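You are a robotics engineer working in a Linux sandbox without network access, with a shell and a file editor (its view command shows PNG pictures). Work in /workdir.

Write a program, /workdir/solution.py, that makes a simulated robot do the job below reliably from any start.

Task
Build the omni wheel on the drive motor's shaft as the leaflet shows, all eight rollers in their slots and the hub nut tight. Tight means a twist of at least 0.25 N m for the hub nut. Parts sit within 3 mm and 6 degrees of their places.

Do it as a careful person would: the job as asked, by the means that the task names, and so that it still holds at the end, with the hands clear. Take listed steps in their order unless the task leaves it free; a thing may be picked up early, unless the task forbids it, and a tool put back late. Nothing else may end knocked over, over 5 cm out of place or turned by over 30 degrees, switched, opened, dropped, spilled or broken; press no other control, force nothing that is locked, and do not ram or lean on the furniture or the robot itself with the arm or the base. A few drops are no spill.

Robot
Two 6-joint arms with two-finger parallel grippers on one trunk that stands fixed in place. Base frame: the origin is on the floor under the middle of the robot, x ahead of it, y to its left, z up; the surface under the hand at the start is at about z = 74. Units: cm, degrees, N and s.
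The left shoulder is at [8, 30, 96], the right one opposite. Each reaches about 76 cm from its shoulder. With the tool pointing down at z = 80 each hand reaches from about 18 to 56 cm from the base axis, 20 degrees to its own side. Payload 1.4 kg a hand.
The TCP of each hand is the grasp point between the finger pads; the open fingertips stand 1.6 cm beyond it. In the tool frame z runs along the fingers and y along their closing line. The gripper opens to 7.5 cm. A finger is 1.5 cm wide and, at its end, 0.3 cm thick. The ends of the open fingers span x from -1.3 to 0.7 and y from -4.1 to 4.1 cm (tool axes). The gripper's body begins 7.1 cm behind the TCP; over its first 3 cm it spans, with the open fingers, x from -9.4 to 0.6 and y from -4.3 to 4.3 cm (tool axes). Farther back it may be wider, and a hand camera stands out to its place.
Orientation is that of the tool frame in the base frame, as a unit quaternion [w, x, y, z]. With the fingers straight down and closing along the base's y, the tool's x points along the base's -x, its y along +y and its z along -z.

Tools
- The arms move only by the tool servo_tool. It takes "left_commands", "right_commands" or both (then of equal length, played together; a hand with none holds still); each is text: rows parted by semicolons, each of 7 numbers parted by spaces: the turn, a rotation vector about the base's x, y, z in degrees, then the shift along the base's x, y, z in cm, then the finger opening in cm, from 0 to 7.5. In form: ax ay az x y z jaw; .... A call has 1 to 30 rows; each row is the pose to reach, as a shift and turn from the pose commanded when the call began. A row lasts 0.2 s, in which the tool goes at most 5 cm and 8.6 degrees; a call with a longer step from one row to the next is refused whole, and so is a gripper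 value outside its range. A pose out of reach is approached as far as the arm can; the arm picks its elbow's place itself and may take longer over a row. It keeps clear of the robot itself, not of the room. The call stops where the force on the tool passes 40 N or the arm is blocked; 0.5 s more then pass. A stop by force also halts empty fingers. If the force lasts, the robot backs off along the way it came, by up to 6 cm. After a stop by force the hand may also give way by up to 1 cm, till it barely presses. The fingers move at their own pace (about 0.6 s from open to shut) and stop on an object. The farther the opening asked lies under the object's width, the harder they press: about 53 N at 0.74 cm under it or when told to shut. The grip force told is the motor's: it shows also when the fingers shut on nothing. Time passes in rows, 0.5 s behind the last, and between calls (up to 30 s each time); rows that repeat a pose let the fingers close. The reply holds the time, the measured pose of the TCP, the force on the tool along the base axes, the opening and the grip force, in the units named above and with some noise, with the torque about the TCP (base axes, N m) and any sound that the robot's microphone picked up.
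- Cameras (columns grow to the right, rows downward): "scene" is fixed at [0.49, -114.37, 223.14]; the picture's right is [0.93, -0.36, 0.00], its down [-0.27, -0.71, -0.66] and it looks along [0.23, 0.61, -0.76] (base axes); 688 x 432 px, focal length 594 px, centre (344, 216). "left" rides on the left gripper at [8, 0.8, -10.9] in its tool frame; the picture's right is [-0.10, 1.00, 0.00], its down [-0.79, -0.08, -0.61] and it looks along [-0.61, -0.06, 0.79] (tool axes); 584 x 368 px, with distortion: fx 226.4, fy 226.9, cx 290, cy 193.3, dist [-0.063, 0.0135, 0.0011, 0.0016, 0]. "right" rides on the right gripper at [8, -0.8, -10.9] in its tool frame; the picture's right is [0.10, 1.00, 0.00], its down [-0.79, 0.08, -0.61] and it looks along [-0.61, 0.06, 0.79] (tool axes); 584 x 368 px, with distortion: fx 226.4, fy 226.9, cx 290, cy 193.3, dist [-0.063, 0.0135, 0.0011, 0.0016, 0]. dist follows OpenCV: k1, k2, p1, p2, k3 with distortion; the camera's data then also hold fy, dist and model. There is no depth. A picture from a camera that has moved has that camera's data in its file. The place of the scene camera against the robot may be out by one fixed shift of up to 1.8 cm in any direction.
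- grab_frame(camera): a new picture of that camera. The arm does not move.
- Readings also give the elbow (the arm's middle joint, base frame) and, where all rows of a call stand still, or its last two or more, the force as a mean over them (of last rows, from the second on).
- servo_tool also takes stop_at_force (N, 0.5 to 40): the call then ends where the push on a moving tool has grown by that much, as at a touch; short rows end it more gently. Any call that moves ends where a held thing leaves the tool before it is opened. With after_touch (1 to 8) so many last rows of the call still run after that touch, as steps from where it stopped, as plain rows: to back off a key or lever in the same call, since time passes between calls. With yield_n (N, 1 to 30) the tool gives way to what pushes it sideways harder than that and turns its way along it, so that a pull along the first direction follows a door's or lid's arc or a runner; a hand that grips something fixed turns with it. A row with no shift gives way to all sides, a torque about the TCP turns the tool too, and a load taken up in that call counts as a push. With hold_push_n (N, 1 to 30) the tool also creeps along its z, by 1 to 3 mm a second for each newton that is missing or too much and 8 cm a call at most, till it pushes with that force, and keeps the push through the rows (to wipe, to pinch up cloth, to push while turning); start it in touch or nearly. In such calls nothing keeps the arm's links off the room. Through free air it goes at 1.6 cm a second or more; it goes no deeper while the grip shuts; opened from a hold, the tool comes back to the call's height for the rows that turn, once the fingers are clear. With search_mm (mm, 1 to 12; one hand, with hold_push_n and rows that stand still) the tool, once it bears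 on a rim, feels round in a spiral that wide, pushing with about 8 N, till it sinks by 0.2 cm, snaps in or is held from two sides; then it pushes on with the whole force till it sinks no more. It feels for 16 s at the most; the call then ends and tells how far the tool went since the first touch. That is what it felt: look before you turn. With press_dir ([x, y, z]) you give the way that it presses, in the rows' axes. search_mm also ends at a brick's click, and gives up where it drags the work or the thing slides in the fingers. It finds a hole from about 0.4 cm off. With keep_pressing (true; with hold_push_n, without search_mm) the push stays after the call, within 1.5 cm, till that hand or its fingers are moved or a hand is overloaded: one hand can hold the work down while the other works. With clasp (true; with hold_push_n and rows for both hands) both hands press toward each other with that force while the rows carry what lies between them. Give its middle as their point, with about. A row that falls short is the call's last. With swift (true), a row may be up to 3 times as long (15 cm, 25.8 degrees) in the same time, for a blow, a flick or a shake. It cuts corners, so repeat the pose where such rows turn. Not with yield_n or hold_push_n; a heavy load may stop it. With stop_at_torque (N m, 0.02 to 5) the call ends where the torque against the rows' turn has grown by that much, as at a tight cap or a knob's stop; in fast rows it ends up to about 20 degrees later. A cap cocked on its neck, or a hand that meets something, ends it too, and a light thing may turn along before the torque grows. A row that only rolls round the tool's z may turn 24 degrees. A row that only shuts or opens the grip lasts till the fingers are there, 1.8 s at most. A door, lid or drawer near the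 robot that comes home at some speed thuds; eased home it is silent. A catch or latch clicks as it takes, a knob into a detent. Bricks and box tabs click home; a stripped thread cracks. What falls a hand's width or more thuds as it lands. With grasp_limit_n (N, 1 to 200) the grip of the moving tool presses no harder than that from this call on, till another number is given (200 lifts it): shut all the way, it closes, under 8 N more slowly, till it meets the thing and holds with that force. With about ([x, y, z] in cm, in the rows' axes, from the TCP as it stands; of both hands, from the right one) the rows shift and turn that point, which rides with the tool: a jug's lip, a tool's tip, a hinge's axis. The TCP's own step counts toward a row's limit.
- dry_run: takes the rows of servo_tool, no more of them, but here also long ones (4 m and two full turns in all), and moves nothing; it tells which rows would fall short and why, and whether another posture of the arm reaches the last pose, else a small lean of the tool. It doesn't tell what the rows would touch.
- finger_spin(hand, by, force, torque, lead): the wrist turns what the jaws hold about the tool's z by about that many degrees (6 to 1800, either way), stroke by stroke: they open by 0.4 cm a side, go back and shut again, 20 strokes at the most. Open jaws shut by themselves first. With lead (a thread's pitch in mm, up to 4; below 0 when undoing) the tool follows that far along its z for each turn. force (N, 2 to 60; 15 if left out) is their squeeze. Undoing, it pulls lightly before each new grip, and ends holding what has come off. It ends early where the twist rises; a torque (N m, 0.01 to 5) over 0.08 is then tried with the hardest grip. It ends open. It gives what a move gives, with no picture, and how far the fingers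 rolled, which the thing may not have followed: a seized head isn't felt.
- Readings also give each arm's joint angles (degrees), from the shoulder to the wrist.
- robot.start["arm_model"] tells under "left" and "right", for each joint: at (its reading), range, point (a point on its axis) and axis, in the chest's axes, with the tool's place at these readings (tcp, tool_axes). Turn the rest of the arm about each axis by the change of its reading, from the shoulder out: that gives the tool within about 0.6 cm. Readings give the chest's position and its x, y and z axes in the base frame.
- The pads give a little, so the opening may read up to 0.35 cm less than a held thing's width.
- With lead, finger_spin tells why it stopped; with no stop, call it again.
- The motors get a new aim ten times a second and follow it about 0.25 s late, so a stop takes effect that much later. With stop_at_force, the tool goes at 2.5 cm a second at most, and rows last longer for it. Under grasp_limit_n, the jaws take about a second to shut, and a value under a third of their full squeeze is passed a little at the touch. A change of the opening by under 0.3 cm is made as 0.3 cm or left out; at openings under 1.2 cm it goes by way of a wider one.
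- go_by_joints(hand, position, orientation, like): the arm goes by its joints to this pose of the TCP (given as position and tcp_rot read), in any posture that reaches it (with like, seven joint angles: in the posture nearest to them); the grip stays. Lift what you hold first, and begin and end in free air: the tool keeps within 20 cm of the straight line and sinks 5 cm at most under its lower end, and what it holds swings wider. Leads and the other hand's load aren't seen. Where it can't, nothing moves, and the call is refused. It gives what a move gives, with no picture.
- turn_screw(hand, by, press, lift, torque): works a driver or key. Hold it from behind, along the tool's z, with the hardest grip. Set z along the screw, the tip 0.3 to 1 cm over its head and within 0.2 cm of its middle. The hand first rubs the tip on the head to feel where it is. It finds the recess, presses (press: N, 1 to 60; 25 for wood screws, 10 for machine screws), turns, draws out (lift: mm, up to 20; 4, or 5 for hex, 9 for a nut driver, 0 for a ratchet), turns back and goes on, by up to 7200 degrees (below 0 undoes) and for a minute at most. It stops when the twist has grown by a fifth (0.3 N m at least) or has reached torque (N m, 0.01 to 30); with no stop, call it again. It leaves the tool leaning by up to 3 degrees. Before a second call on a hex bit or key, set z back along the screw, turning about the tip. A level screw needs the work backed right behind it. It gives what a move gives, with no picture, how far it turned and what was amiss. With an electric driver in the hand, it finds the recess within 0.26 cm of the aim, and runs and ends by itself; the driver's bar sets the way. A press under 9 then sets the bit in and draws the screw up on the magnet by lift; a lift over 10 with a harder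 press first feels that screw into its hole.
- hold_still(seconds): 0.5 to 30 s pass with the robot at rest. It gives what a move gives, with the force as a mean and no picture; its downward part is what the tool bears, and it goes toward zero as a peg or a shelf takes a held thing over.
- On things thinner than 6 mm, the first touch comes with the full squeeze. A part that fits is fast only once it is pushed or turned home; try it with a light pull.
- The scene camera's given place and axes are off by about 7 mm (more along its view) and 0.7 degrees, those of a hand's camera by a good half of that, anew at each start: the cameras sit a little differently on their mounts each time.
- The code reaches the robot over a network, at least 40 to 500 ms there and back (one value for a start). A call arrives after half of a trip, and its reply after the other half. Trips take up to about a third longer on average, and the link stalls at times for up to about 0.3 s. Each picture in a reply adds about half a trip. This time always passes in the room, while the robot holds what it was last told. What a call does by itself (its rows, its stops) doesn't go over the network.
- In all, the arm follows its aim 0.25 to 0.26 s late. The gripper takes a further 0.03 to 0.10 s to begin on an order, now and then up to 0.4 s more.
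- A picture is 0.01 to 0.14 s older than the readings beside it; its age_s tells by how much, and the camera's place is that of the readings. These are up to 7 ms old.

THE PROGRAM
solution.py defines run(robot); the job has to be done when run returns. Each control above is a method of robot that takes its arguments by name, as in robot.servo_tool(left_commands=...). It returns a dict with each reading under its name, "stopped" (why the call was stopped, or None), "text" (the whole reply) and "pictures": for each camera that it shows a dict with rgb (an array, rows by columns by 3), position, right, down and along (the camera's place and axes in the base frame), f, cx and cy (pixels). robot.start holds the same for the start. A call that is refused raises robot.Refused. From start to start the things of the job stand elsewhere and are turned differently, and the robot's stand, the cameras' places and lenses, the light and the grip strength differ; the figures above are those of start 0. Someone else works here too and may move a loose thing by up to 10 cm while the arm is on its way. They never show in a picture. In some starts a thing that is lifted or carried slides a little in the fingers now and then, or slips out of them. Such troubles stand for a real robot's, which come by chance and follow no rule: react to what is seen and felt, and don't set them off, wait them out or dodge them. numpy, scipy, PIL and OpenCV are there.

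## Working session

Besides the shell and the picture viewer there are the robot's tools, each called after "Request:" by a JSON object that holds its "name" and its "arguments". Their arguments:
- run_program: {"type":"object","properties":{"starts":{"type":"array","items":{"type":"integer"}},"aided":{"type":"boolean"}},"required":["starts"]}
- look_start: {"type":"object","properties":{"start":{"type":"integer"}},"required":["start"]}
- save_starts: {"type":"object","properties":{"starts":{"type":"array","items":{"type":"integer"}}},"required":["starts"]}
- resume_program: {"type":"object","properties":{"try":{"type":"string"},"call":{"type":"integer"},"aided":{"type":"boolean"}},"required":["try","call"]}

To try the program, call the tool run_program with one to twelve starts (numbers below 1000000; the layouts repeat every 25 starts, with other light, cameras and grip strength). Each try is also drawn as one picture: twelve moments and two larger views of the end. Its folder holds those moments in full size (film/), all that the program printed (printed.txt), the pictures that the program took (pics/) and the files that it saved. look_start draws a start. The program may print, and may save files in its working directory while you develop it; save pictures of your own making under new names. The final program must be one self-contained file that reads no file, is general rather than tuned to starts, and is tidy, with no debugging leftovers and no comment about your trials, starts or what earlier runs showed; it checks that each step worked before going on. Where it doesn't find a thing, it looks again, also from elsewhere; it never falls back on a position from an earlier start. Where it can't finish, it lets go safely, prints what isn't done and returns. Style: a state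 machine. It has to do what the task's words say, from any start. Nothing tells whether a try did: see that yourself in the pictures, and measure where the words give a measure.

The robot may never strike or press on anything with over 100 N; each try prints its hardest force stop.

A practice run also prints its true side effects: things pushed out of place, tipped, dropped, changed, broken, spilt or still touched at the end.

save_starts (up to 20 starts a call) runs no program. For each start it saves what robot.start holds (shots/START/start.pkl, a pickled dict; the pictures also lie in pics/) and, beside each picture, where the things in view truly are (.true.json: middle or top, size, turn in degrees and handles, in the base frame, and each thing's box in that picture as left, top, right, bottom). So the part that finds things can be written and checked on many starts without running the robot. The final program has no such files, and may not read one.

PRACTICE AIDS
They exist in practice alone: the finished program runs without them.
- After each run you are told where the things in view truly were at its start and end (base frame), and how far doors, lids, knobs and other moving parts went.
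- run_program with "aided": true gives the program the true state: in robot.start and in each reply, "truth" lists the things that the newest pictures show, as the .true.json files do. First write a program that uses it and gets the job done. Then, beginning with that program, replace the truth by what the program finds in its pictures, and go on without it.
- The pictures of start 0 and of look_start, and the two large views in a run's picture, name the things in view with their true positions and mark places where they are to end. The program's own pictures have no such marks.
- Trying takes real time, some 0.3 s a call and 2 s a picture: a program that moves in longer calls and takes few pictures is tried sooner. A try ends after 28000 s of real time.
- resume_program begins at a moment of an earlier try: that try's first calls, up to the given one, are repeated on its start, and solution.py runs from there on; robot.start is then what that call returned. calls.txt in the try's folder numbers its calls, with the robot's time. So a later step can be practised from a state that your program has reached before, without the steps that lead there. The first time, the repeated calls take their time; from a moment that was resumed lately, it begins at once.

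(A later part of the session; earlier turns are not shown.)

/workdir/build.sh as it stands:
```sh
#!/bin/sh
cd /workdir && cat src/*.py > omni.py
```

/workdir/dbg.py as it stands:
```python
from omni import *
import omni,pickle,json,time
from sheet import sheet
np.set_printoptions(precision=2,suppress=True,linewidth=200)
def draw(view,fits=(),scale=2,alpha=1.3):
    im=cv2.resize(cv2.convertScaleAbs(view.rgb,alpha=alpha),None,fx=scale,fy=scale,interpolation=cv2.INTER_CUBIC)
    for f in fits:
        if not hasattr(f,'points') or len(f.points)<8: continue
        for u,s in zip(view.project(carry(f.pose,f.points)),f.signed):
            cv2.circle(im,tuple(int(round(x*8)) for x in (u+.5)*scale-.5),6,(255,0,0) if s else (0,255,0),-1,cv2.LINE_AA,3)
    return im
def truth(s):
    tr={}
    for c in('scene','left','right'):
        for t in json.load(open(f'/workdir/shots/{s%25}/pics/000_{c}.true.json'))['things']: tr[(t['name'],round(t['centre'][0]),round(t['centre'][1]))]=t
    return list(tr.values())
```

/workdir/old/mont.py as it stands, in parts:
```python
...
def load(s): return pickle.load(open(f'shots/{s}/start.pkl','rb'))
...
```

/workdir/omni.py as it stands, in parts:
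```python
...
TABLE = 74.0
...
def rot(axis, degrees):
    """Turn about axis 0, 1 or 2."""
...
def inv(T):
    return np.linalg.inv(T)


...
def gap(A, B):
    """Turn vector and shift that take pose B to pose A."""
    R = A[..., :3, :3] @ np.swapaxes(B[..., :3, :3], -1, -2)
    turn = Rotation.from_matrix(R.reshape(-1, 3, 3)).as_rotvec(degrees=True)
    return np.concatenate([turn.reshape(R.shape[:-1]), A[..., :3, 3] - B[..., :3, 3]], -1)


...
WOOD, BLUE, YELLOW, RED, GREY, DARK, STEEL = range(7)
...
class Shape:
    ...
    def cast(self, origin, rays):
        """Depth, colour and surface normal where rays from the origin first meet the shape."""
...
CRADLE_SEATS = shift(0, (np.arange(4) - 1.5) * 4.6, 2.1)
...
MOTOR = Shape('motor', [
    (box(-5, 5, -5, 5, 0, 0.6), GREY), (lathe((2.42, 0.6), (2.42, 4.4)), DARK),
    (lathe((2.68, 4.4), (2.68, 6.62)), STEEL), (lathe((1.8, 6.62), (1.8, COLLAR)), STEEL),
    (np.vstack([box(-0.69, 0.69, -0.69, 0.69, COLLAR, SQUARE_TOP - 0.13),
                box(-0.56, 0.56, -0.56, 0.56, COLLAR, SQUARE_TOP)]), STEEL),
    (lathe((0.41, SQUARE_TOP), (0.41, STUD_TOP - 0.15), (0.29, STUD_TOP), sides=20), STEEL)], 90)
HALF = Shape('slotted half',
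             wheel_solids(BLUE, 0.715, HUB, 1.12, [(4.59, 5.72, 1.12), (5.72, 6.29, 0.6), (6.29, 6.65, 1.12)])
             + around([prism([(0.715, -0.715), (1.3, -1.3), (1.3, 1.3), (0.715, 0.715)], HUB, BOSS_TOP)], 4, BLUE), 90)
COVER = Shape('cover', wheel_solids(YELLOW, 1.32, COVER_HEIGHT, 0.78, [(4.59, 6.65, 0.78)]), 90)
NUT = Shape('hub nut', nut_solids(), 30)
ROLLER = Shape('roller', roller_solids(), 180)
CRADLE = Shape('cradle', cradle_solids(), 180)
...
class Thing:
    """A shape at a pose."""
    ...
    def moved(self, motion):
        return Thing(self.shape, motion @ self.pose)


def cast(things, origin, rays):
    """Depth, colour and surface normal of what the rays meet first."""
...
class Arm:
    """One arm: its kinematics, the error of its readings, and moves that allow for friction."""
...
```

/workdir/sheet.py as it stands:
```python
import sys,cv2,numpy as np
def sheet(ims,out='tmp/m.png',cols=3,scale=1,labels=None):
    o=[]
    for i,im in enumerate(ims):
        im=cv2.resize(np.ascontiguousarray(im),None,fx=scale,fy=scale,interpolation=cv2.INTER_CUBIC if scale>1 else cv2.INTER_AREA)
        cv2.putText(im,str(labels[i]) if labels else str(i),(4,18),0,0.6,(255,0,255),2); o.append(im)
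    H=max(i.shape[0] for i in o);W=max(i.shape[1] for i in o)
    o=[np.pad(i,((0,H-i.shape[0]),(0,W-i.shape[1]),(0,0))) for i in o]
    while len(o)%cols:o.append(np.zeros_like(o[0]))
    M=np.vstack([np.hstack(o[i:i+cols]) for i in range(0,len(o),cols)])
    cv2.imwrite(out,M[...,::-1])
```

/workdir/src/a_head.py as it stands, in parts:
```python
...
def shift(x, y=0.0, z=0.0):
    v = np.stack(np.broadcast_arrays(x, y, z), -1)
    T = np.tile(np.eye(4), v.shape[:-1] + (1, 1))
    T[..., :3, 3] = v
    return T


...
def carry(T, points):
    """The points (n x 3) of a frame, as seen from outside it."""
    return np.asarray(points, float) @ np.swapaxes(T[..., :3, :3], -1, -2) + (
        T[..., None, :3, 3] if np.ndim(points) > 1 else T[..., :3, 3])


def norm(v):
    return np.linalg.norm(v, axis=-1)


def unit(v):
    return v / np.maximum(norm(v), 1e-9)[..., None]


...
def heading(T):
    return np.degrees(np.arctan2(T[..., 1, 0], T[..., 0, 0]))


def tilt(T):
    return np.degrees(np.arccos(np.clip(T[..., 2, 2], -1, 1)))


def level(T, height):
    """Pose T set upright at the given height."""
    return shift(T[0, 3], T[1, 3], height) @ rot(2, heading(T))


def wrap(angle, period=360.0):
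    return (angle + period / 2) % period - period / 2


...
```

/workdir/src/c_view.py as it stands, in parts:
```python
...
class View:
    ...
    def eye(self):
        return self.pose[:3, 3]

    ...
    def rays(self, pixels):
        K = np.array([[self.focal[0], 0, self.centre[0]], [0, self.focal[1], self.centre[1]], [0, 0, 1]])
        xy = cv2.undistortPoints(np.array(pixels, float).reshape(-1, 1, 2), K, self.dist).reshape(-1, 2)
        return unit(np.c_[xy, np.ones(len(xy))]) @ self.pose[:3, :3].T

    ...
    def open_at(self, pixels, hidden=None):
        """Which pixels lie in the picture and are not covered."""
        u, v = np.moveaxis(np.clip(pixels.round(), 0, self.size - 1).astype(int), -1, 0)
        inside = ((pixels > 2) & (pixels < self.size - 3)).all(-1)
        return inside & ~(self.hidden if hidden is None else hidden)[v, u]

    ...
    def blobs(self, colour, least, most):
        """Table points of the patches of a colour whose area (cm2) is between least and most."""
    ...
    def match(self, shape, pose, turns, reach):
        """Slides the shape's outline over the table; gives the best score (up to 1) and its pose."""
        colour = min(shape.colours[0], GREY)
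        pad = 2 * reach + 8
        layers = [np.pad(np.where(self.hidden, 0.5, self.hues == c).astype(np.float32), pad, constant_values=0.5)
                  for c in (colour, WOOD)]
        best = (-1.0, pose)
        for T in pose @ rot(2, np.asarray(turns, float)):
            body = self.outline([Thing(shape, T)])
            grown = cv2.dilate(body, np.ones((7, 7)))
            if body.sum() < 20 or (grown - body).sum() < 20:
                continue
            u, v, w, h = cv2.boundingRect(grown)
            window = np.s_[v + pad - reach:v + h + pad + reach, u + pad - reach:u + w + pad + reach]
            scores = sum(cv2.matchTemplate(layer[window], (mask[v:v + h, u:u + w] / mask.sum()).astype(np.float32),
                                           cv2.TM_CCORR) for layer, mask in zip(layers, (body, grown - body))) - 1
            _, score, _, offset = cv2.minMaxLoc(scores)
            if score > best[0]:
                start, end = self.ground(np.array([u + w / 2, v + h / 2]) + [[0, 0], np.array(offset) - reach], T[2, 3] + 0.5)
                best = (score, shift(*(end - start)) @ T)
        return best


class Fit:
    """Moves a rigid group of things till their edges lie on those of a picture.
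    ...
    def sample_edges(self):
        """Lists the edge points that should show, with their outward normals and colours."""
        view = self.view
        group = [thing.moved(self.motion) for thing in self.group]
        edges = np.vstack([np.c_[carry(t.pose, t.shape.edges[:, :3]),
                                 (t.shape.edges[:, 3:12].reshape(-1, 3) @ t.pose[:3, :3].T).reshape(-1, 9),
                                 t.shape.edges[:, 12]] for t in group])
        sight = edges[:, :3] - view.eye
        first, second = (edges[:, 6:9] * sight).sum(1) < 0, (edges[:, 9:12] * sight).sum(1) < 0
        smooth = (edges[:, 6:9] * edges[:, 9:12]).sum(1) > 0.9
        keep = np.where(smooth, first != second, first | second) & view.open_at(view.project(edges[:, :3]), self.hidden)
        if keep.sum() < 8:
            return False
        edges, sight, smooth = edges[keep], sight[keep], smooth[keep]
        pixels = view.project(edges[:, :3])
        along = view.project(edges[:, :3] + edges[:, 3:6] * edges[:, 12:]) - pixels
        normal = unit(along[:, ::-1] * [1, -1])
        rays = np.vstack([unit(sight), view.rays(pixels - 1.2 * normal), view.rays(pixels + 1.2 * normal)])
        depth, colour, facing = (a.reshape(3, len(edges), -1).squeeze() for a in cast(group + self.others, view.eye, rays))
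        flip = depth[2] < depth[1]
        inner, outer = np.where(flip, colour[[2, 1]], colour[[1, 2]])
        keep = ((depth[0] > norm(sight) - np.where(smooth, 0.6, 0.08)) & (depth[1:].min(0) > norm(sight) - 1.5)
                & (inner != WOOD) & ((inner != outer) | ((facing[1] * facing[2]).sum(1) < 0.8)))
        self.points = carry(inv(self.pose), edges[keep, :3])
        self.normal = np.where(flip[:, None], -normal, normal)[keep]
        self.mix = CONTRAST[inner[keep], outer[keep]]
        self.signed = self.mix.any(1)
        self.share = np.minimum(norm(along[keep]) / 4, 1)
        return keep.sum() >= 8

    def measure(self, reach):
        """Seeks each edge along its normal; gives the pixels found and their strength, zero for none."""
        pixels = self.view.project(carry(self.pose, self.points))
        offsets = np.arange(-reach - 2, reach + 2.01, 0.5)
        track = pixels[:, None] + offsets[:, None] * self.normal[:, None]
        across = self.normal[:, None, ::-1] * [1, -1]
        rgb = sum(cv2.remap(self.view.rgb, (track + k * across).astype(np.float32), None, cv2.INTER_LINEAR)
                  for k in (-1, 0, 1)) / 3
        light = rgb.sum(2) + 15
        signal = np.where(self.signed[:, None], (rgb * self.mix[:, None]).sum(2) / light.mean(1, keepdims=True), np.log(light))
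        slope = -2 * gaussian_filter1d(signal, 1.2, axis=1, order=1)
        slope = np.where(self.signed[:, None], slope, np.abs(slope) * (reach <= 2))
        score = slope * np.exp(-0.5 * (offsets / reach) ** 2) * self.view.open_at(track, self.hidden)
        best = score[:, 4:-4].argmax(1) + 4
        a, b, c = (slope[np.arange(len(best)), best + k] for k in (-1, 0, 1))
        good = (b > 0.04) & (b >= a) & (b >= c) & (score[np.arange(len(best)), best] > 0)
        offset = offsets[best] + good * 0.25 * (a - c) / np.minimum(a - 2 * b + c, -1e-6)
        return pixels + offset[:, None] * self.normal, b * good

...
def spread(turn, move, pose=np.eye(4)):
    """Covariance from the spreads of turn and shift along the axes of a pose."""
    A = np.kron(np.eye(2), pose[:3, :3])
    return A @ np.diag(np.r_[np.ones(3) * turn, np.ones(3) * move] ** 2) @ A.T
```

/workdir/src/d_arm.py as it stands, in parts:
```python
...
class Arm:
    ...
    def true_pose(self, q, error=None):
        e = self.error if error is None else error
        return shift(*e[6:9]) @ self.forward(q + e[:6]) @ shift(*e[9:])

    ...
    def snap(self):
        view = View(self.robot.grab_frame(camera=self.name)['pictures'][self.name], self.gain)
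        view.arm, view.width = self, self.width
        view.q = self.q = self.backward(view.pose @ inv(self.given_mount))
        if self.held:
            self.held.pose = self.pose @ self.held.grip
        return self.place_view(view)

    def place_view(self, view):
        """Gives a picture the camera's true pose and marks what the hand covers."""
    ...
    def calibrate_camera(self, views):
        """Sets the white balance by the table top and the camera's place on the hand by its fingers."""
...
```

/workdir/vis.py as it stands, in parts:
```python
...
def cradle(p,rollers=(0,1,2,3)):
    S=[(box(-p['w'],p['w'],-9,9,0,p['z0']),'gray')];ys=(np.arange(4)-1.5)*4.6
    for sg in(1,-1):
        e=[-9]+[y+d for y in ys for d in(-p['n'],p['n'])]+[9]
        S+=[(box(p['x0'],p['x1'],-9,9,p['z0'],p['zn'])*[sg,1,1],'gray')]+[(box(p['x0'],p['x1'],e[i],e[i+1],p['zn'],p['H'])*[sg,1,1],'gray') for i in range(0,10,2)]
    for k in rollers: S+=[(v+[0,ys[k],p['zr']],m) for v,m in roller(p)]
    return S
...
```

View /workdir/tmp/m.png

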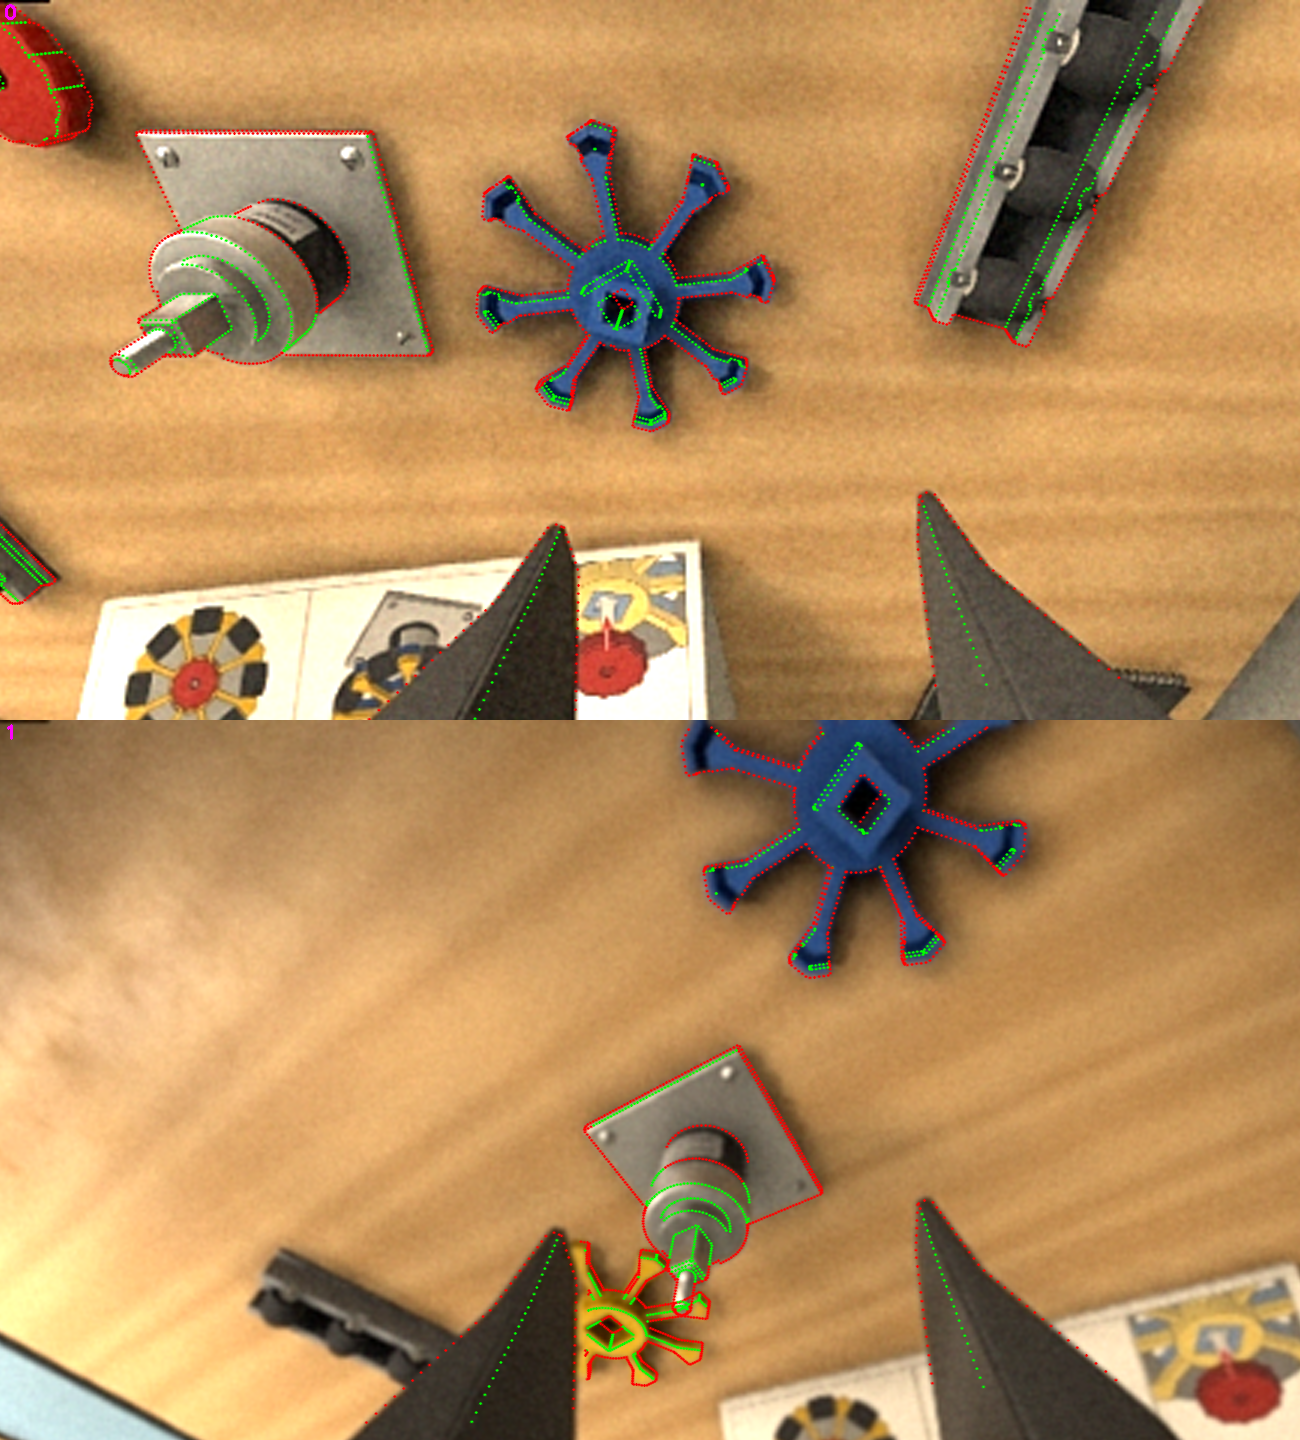

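```bash
cd /workdir && python - <<'E'
s=open('src/c_view.py').read()
i=s.index("        rays = np.vstack([unit(sight)");j=s.index("        self.points = carry(inv(self.pose)")
s=s[:i]+'''        rays = view.rays(pixels + np.array([-1.6, -0.25, 0.25, 1.6])[:, None, None] * normal)
        depth, colour, facing = cast(group + self.others, view.eye, rays)
        depth, colour, facing = np.minimum(depth, 1e3).reshape(4, -1), colour.reshape(4, -1), facing.reshape(4, -1, 3)
        flip = depth[2] < depth[1]
        inner, outer = np.where(flip, colour[[2, 1]], colour[[1, 2]])
        shows = (inner != outer) | ((facing[1] * facing[2]).sum(1) < 0.8) | (np.abs(depth[1] - depth[2]) > 0.8)
        keep = (shows & (colour[0] == colour[1]) & (colour[2] == colour[3]) & (inner != WOOD)
                & (np.abs(depth[1:3].min(0) - norm(sight)) < 0.6))
'''+s[j:]
s=s.replace('''            grown = cv2.dilate(body, np.ones((7, 7)))
            if body.sum() < 20 or (grown - body).sum() < 20:
                continue''','''            grown = cv2.dilate(body, np.ones((11, 11)))
            ring = grown - cv2.dilate(body, np.ones((5, 5)))
            if body.sum() < 20 or ring.sum() < 20:
                continue''').replace("(body, grown - body)","(body, ring)").replace("pad = 2 * reach + 8","pad = reach + 1")
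s=s.replace("        edges, sight, smooth = edges[keep], sight[keep], smooth[keep]\n","        edges, sight = edges[keep], sight[keep]\n")
open('src/c_view.py','w').write(s)
E
cat > src/e_bench.py <<'E'


# ---------------------------------------------------------------- finding things

AREAS = {HALF: (25, 170), COVER: (25, 170), NUT: (9, 50), MOTOR: (60, 400), CRADLE: (60, 330)}   # in a picture, cm2
GOOD_FIT = 0.55


def cradle_rollers(cradle):
    rollers = [Thing(ROLLER, cradle.pose @ seat) for seat in CRADLE_SEATS]
    for roller in rollers:
        roller.cradle = cradle
    return rollers


def fit_on_table(view, group, others, sigma, turns, reach):
    """Fits a thing that stands on the table within reach (cm) of where it is thought to be."""
    thing = group[0]
    pixels = int(np.clip(reach * view.focal[0] / norm(thing.place - view.eye), 6, 70))
    score, pose = view.match(thing.shape, level(thing.pose, TABLE), turns, pixels)
    score, pose = view.match(thing.shape, pose, [-5, -2, 0, 2, 5], 8) if score > 0.2 else (score, pose)
    if score < 0.3:
        return None
    poses = [pose, pose @ rot(2, 45.0)] if thing.shape in (HALF, COVER) else [pose]
    fits = [Fit(view, [t.moved(T @ inv(thing.pose)) for t in group], others, T, sigma) for T in poses]
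    fit = max(fits, key=lambda f: f.evidence)
    fit.score = score + fit.quality
    return fit if fit.quality > GOOD_FIT else None


def sightings(view, shapes, sigma):
    """Fits of the shapes to the patches of their colour anywhere in a picture."""
    found = []
    for shape in shapes:
        period = {HALF: 45, COVER: 45, NUT: 1}.get(shape, shape.period)
        for spot in view.blobs(min(shape.colours[0], GREY), *AREAS[shape]):
            thing = Thing(shape, shift(spot[0], spot[1], TABLE))
            group = [thing] + (cradle_rollers(thing) if shape is CRADLE else [])
            fit = fit_on_table(view, group, [], sigma, range(0, period, 9 if period < 90 else 15), 7 if shape is MOTOR else 3)
            if fit and fit.score > 1.25:
                fit.shape, fit.relative = shape, inv(view.pose) @ fit.pose
                found.append(fit)
    return found


def clusters(fits, shape, count, radius):
    """Groups the sightings of a shape by place; gives the best groups, each with its best sighting first."""
    groups = []
    for fit in sorted((f for f in fits if f.shape is shape), key=lambda f: -f.score * min(f.seen, 150)):
        fit.pose = fit.view.pose @ fit.relative
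        home = next((g for g in groups if norm(g[0].pose[:2, 3] - fit.pose[:2, 3]) < radius), None)
        groups.append([fit]) if home is None else home.append(fit)
    return sorted(groups, key=lambda g: -sum(f.score * min(f.seen, 150) for f in g))[:count]


def calibrate(arms, groups):
    """Finds the arms' errors that make all sightings of each thing agree on one level pose."""
    fits = [f for group in groups for f in group]
    owner = np.array([k for k, group in enumerate(groups) for _ in group])
    readings = np.array([f.view.q for f in fits])
    in_tool = np.array([f.view.arm.mount @ f.relative for f in fits])
    period = np.array([45.0 if f.shape in (HALF, COVER) else f.shape.period for f in fits])
    floor = spread(0.3, 0.07)
    weights = np.array([np.linalg.cholesky(np.linalg.inv(4 * np.linalg.inv(f.information + 0.01 * np.eye(6)) + floor)).T
                        for f in fits])
    usual = np.tile([1.5, 2, 2, 3, 3, 3, 1.5, 1.5, 1.5, 0.08, 0.08, 0.25], 2)

    def misses(x):
        seen = in_tool.copy()
        for arm, error in zip(arms, x[:24].reshape(2, 12)):
            own = [f.view.arm is arm for f in fits]
            seen[own] = arm.true_pose(readings[own], error) @ in_tool[own]
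        px, py, turn = x[24:].reshape(-1, 3)[owner].T
        miss = gap(seen, shift(px, py, TABLE) @ rot(2, heading(seen) - wrap(heading(seen) - turn, period)))
        miss = np.einsum('nij,nj->ni', weights, miss)
        return np.r_[(miss / (1 + (miss ** 2).sum(1, keepdims=True) / 12) ** 0.25).ravel(), x[:24] / usual]

    places = [(*g[0].pose[:2, 3], heading(g[0].pose)) for g in groups]
    x = least_squares(misses, np.r_[arms[0].error, arms[1].error, np.ravel(places)], max_nfev=25).x
    for arm, error in zip(arms, x[:24].reshape(2, 12)):
        arm.error = error
    return [shift(px, py, TABLE) @ rot(2, turn) for px, py, turn in x[24:].reshape(-1, 3)]
E
./build.sh
cat > tmp/t1.py <<'E'
import sys;sys.path.insert(0,'/workdir')
from dbg import *
for s in (1,2,5,9,16,17):
    st,L=pickle.load(open(f'runs/013_start{s}/log.pkl','rb'))
    class R:
        start=st
        def grab_frame(camera): return {'pictures':{camera:R.p}}
    arms=[];F=[];AV=[];t=time.time()
    for h in('left','right'):
        a=Arm(R,h);V=[];arms.append(a)
        for hh,p,w in L:
            if hh==h: R.p=p;V.append(a.snap())
        a.calibrate_camera(V);AV+=V
        for v in V: F+=sightings(v,(MOTOR,HALF,COVER,CRADLE),spread(5,2))
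    G=[g for sh,n in((MOTOR,1),(HALF,1),(COVER,1),(CRADLE,2)) for g in clusters(F,sh,n,9)]
    P=calibrate(arms,G); print(s,len(F),sum(map(len,G)),round(time.time()-t,1),[(t['name'][:8],*t['centre'][:2],t['yaw']) for t in truth(s) if t['name'] in('slotted wheel half','wheel cover','hub nut')])
    for v in AV: v.arm.place_view(v)
    N=clusters([f for v in AV for f in sightings(v,[NUT],spread(1,.3))],NUT,3,4)
    for g,T in list(zip(G,P))+[(g,g[0].pose) for g in N]: print('  ',g[0].shape.name[:5],T[:2,3],heading(T).round(1),' '.join('%s%.2f/%.2f/%d'%(f.view.arm.name[0],f.score-f.quality,f.quality,norm((f.view.pose@f.relative-T)[:3,3])*10) for f in g))
    for a in arms: print('  ',a.error)
E
python tmp/t1.py
```

```text
1 20 19 5.3 [('slotted ', 39.2, 33.7, -34.0), ('wheel co', 48.4, -1.4, 17.0), ('hub nut', 51.2, -34.4, 37.0)]
   motor [44.77 14.84] -0.7 l0.79/0.73/6 l0.90/0.71/5 l0.76/0.81/11 l0.66/0.77/2
   slott [39.77 33.81] 54.4 l0.61/0.75/2
   cover [48.41 -1.69] 16.8 r0.93/0.69/2 l0.81/0.64/1 r0.90/0.73/1 l0.84/0.67/1 r0.84/0.63/2 l0.76/0.65/2 l0.67/0.67/0 r0.67/0.69/2
   cradl [ 52.71 -21.24] 101.3 r0.91/0.67/0 r0.84/0.57/3 r0.73/0.67/3 l0.69/0.65/15
   cradl [44.58 51.7 ] 92.4 l0.91/0.71/1 l0.68/0.72/1
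   [-0.85  0.96 -1.01 -0.54  0.86 -1.43 -0.1   0.33  0.49  0.01 -0.01 -0.03]
   [ 0.46  0.69 -1.24  1.67 -1.38  1.64  0.1  -0.33  0.31  0.02  0.01 -0.07]
2 17 17 5.5 [('slotted ', 46.2, 30.2, 165.0), ('wheel co', 25.6, 6.0, 90.0), ('hub nut', 37.6, 6.4, -97.0)]
   motor [44.74 15.36] 0.0 l0.82/0.73/5 l0.89/0.79/5 l0.76/0.75/8 r0.59/0.67/5 l0.64/0.82/1
   slott [46.27 30.68] 74.7 l0.67/0.59/0
   cover [25.71  6.15] -0.4 r0.92/0.57/2 l0.77/0.59/1 r0.85/0.68/2
   cradl [ 57.37 -14.55] 96.2 r0.88/0.74/5 r0.77/0.71/8 r0.72/0.69/4 l0.76/0.60/6 l0.68/0.67/18
   cradl [38.19 49.9 ] 78.2 l0.91/0.70/1 l0.79/0.73/3 r0.77/0.70/11
   hub n [37.8   6.56] -4.9 l0.79/0.57/0
   [-0.21  0.77 -0.46 -0.29  0.62 -0.42 -0.19  0.67  0.66 -0.01 -0.03 -0.01]
   [ 0.27  0.68 -1.69  0.78  1.82  1.93  0.19 -0.67 -0.08  0.03  0.01 -0.07]
5 18 18 5.4 [('slotted ', 52.2, 32.2, 62.0), ('wheel co', 47.7, -2.1, 111.0), ('hub nut', 61.7, 4.7, -139.0)]
   motor [50.81 15.12] -0.0 l0.77/0.77/7 l0.85/0.61/2 l0.65/0.74/8
   slott [53.33 32.54] 62.2 l0.66/0.61/0
   cover [48.93 -2.14] 20.7 r0.93/0.55/1 r0.90/0.61/0 l0.84/0.55/3 l0.82/0.63/3 r0.84/0.55/1 l0.76/0.60/3 r0.76/0.61/0 l0.64/0.64/2
   cradl [ 40.72 -24.85] 91.4 r0.87/0.60/5 r0.87/0.70/1 r0.92/0.64/0 r0.86/0.60/10
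   cradl [51.11 50.17] 112.5 l0.84/0.58/0 l0.83/0.56/4
   hub n [62.51  4.97] -5.0 l0.70/0.55/0
   [ 0.02  1.69 -0.87 -0.92 -0.13  1.78  0.64  0.45  1.19  0.01 -0.02 -0.01]
   [ 0.55  1.   -1.04 -3.48 -1.23 -2.42 -0.64 -0.45  0.64  0.01  0.05  0.02]
9 15 15 5.3 [('slotted ', 51.5, 13.4, -30.0), ('wheel co', 41.7, -20.0, -149.0), ('hub nut', 64.8, -33.9, -20.0)]
   motor [49.63 -4.89] 0.1 r0.69/0.66/8 r0.72/0.74/10 r0.81/0.66/1 l0.76/0.68/20 l0.58/0.88/5 r0.46/0.84/4
   cover [ 41.83 -20.08] 31.0 r0.94/0.60/1 r0.93/0.59/2 r0.87/0.62/0 r0.81/0.59/2 l0.77/0.60/3
   cradl [ 54.37 -43.49] 86.7 r0.87/0.63/3 r0.82/0.56/13
   cradl [41.74 29.98] 95.7 l0.85/0.62/0 r0.86/0.68/1
   [-0.64  0.87 -0.58 -0.31  3.81  1.23 -0.56  0.02  0.91 -0.01 -0.   -0.02]
   [ 0.21  0.62  1.14  0.28 -1.66 -0.59  0.56 -0.02  1.24  0.    0.01  0.04]
16 12 12 5.1 [('slotted ', 55.7, -5.2, -121.0), ('wheel co', 32.0, 3.7, -141.0), ('hub nut', 64.5, 19.3, -103.0)]
   motor [49.1  15.24] -0.4 l0.79/0.80/7 l0.87/0.77/0 l0.67/0.68/8 r0.83/0.78/19
   cover [31.42  3.63] 39.0 r0.96/0.62/2 r0.95/0.68/2 l0.74/0.69/8 r0.68/0.70/2
   cradl [ 38.34 -24.67] 119.4 r0.91/0.63/4 r0.94/0.58/3 r0.86/0.57/12
   cradl [57.75 37.01] 83.2 l0.89/0.63/1
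   [-0.14  1.26 -0.04  2.27 -0.56 -4.44  0.36  0.66  0.93  0.01 -0.02 -0.02]
   [ 0.54  0.47 -0.64  0.48 -0.72  0.03 -0.36 -0.66  0.19  0.01  0.01 -0.04]
17 10 10 5.0 [('slotted ', 37.5, 19.6, 115.0), ('wheel co', 57.7, -8.2, 97.0), ('hub nut', 66.6, -43.1, -38.0)]
   motor [49.81  5.91] -0.3 r0.69/0.83/0 l0.69/0.77/11
   slott [37.86 20.63] 24.5 l0.72/0.70/1
   cover [57.82 -8.13] 6.4 r0.86/0.62/2 r0.92/0.63/0 r0.82/0.62/4
   cradl [ 51.16 -24.71] 109.7 r0.88/0.62/1 r0.88/0.62/2 r0.82/0.63/7 r0.58/0.74/4
   hub n [ 66.34 -43.12] -1.8 r0.71/0.56/0
   [ 0.65 -0.47 -0.31 -0.95 -1.65  1.13 -0.07  0.66 -0.2   0.    0.    0.  ]
   [-0.69  1.82 -0.74  0.55  2.57 -2.26  0.07 -0.66  1.16  0.03  0.01 -0.03]
```

```bash
cd /workdir && python - <<'E'
s=open('src/c_view.py').read()
i=s.index("        score = slope * np.exp");j=s.index("        offset = offsets[best]")
s=s[:i]+'''        peak = (slope > 0.04) & (slope >= np.roll(slope, 1, 1)) & (slope >= np.roll(slope, -1, 1))
        score = slope * np.exp(-0.5 * (offsets / reach) ** 2) * peak * self.view.open_at(track, self.hidden)
        best = score[:, 4:-4].argmax(1) + 4
        a, b, c = (slope[np.arange(len(best)), best + k] for k in (-1, 0, 1))
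        good = score[np.arange(len(best)), best] > 0
'''+s[j:]
open('src/c_view.py','w').write(s)
E
./build.sh; python tmp/t1.py | grep -v '^   \['
```

```text
1 25 24 5.5 [('slotted ', 39.2, 33.7, -34.0), ('wheel co', 48.4, -1.4, 17.0), ('hub nut', 51.2, -34.4, 37.0)]
   motor [44.78 14.63] -1.0 l0.79/0.92/2 l0.90/0.86/4 l0.76/0.90/10 r0.61/0.84/6 l0.66/0.93/2
   slott [39.76 33.6 ] 54.5 l0.61/0.97/2 l0.62/0.87/2 l0.52/0.91/3 r0.55/0.83/1
   cover [48.39 -2.03] 16.4 r0.93/0.98/0 l0.81/0.85/2 r0.90/1.00/1 r0.84/0.95/0 l0.84/0.90/0 l0.76/0.92/1 l0.67/0.96/0 r0.66/0.97/1
   cradl [ 52.59 -21.56] 100.9 r0.84/0.81/5 r0.91/0.88/2 r0.73/0.81/3 l0.69/0.84/13
   cradl [44.69 51.5 ] 92.2 l0.91/0.81/1 l0.68/0.86/1 r0.64/0.86/38
   hub n [ 50.85 -35.29] -2.2 r0.78/0.67/0 r0.75/0.81/1 r0.72/0.63/1 r0.67/0.65/5
2 23 22 5.3 [('slotted ', 46.2, 30.2, 165.0), ('wheel co', 25.6, 6.0, 90.0), ('hub nut', 37.6, 6.4, -97.0)]
   motor [44.69 15.3 ] -0.1 l0.82/0.85/3 l0.89/0.90/7 l0.76/0.87/10 r0.59/0.77/6 r0.54/0.79/6 l0.64/0.93/1
   slott [46.3  30.56] 74.6 l0.67/0.88/0 l0.61/0.85/0 l0.58/0.81/1 l0.48/0.78/1
   cover [25.64  6.16] -0.4 r0.92/0.88/2 l0.77/0.83/0 r0.85/0.97/2 l0.58/0.76/6
   cradl [ 57.24 -14.57] 96.0 r0.88/0.90/6 r0.77/0.86/7 r0.72/0.81/6 l0.76/0.80/6 l0.68/0.84/20
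   cradl [38.18 49.73] 78.1 l0.91/0.76/0 l0.79/0.83/2 r0.77/0.95/7
   hub n [37.71  6.57] 5.7 l0.86/0.68/0 l0.85/0.80/0 l0.80/0.71/1 r0.78/0.71/1 l0.79/0.87/1
5 23 23 5.3 [('slotted ', 52.2, 32.2, 62.0), ('wheel co', 47.7, -2.1, 111.0), ('hub nut', 61.7, 4.7, -139.0)]
   motor [50.7  15.32] 0.2 l0.77/0.88/6 l0.85/0.73/4 l0.65/0.89/10
   slott [53.26 32.61] 62.5 l0.66/0.89/1 l0.56/0.80/2 l0.57/0.79/3
   cover [48.91 -1.92] 20.9 r0.93/0.94/1 r0.90/0.91/1 r0.84/0.91/1 l0.84/0.79/1 l0.82/0.89/2 l0.76/0.88/1 r0.76/0.93/0 l0.64/0.90/2
   cradl [ 40.74 -24.69] 91.6 r0.87/0.77/5 r0.87/0.85/1 r0.92/0.82/1 r0.86/0.75/7 l0.61/0.71/2
   cradl [50.85 50.33] 112.8 l0.84/0.71/0 l0.83/0.72/7 l0.58/0.72/4 r0.57/0.82/20
   hub n [62.67  4.87] 5.0 r0.73/0.65/0 l0.74/0.64/5 r0.69/0.63/4 l0.70/0.63/4 r0.69/0.63/3
9 22 22 5.4 [('slotted ', 51.5, 13.4, -30.0), ('wheel co', 41.7, -20.0, -149.0), ('hub nut', 64.8, -33.9, -20.0)]
   motor [49.66 -4.88] 0.0 r0.69/0.83/9 r0.72/0.85/9 r0.81/0.86/1 l0.76/0.87/20 l0.58/0.98/6 r0.46/0.97/5
   slott [51.41 13.65] 60.3 l0.50/0.82/3 l0.57/0.68/3 r0.69/0.84/1
   cover [ 41.87 -20.03] 31.1 r0.93/0.98/1 r0.94/0.95/1 r0.87/0.94/0 r0.81/0.93/1 l0.77/0.86/0
   cradl [41.78 29.72] 95.8 l0.93/0.65/6 l0.85/0.71/0 l0.80/0.73/47 l0.87/0.71/1 r0.87/0.86/2
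   cradl [ 54.44 -43.39] 86.9 r0.77/0.67/9 r0.87/0.79/3 r0.82/0.69/14
   hub n [ 64.96 -33.91] -4.9 r0.70/0.62/0 r0.70/0.70/1 r0.67/0.60/4
16 21 21 5.1 [('slotted ', 55.7, -5.2, -121.0), ('wheel co', 32.0, 3.7, -141.0), ('hub nut', 64.5, 19.3, -103.0)]
   motor [48.84 15.4 ] 0.0 l0.79/0.91/9 l0.87/0.89/5 l0.66/0.83/13 r0.83/0.95/21 r0.47/0.86/10
   slott [54.97 -5.18] 58.5 r0.64/0.90/1 r0.57/0.85/1 r0.57/0.87/1
   cover [31.24  4.01] 39.1 r0.96/0.96/2 r0.95/0.94/3 l0.74/0.95/3 l0.59/0.85/3 l0.59/0.81/4 r0.68/0.97/3
   cradl [ 38.1  -24.36] 119.6 r0.91/0.80/3 r0.94/0.72/9 r0.75/0.60/1 r0.86/0.75/12 l0.67/0.71/13
   cradl [57.1  37.02] 83.6 l0.89/0.77/7 l0.54/0.72/10
   hub n [63.31 19.42] -5.2 r0.73/0.86/0 r0.68/0.62/7 l0.46/0.90/10
17 18 18 4.9 [('slotted ', 37.5, 19.6, 115.0), ('wheel co', 57.7, -8.2, 97.0), ('hub nut', 66.6, -43.1, -38.0)]
   motor [50.    5.31] -0.2 r0.69/0.94/3 r0.56/0.88/4 l0.70/0.89/10
   slott [37.89 20.08] 24.6 l0.72/0.96/0 l0.57/0.87/4 l0.51/0.78/2 r0.57/0.82/9
   cover [58.06 -8.38] 6.7 r0.86/0.97/1 r0.92/0.94/3 r0.83/0.96/1
   cradl [44.5  40.01] 120.5 l0.91/0.66/5 l0.83/0.60/0 l0.75/0.62/32 r0.76/0.76/10
   cradl [ 51.57 -24.92] 110.0 r0.88/0.74/2 r0.87/0.78/2 r0.81/0.75/6 r0.58/0.89/4
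   hub n [ 66.56 -43.08] -2.0 r0.73/0.61/0 r0.71/0.63/2 r0.71/0.66/3
```

```bash
cd /workdir && cat > tmp/t1.py <<'E'
import sys;sys.path.insert(0,'/workdir')
from dbg import *
res={}
for s in (1,2,5,9,16,17):
    st,L=pickle.load(open(f'runs/013_start{s}/log.pkl','rb'))
    class R:
        start=st
        def grab_frame(camera): return {'pictures':{camera:R.p}}
    arms=[];F=[];AV=[];t=time.time()
    for h in('left','right'):
        a=Arm(R,h);V=[];arms.append(a)
        for hh,p,w in L:
            if hh==h: R.p=p;V.append(a.snap())
        a.calibrate_camera(V);AV+=V
        for v in V: F+=sightings(v,(MOTOR,HALF,COVER,CRADLE),spread(5,2))
    G=[g for sh,n in((MOTOR,1),(HALF,1),(COVER,1),(CRADLE,2)) for g in clusters(F,sh,n,9)]
    P=calibrate(arms,G)
    for v in AV: v.arm.place_view(v)
    for g,T in zip(G,P):
        for f in g:
            X=f.view.pose@f.relative; r=T[:3,3]-f.view.eye; d=(X-T)[:3,3]
            if norm(r)<48: res.setdefault(f.shape.name,[]).append((d@unit(r)/norm(r)*100,f.bias,norm(d-unit(r)*(d@unit(r))),tilt(X),norm(r)))
for k,v in res.items(): print(k,len(v),np.median(v,0),np.std(v,0))
E
python tmp/t1.py
```

```text
motor 15 [ 1.4   0.01  0.1   0.76 41.23] [0.83 0.22 0.05 0.49 3.58]
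slotted half 15 [-0.53 -0.2   0.08  1.08 40.58] [0.37 0.23 0.03 0.56 3.48]
cover 17 [-0.25  0.11  0.07  0.88 42.21] [0.5  0.07 0.03 0.49 2.93]
cradle 30 [ 0.66  0.04  0.09  1.92 41.51] [2.37 0.29 0.2  1.63 3.63]
```

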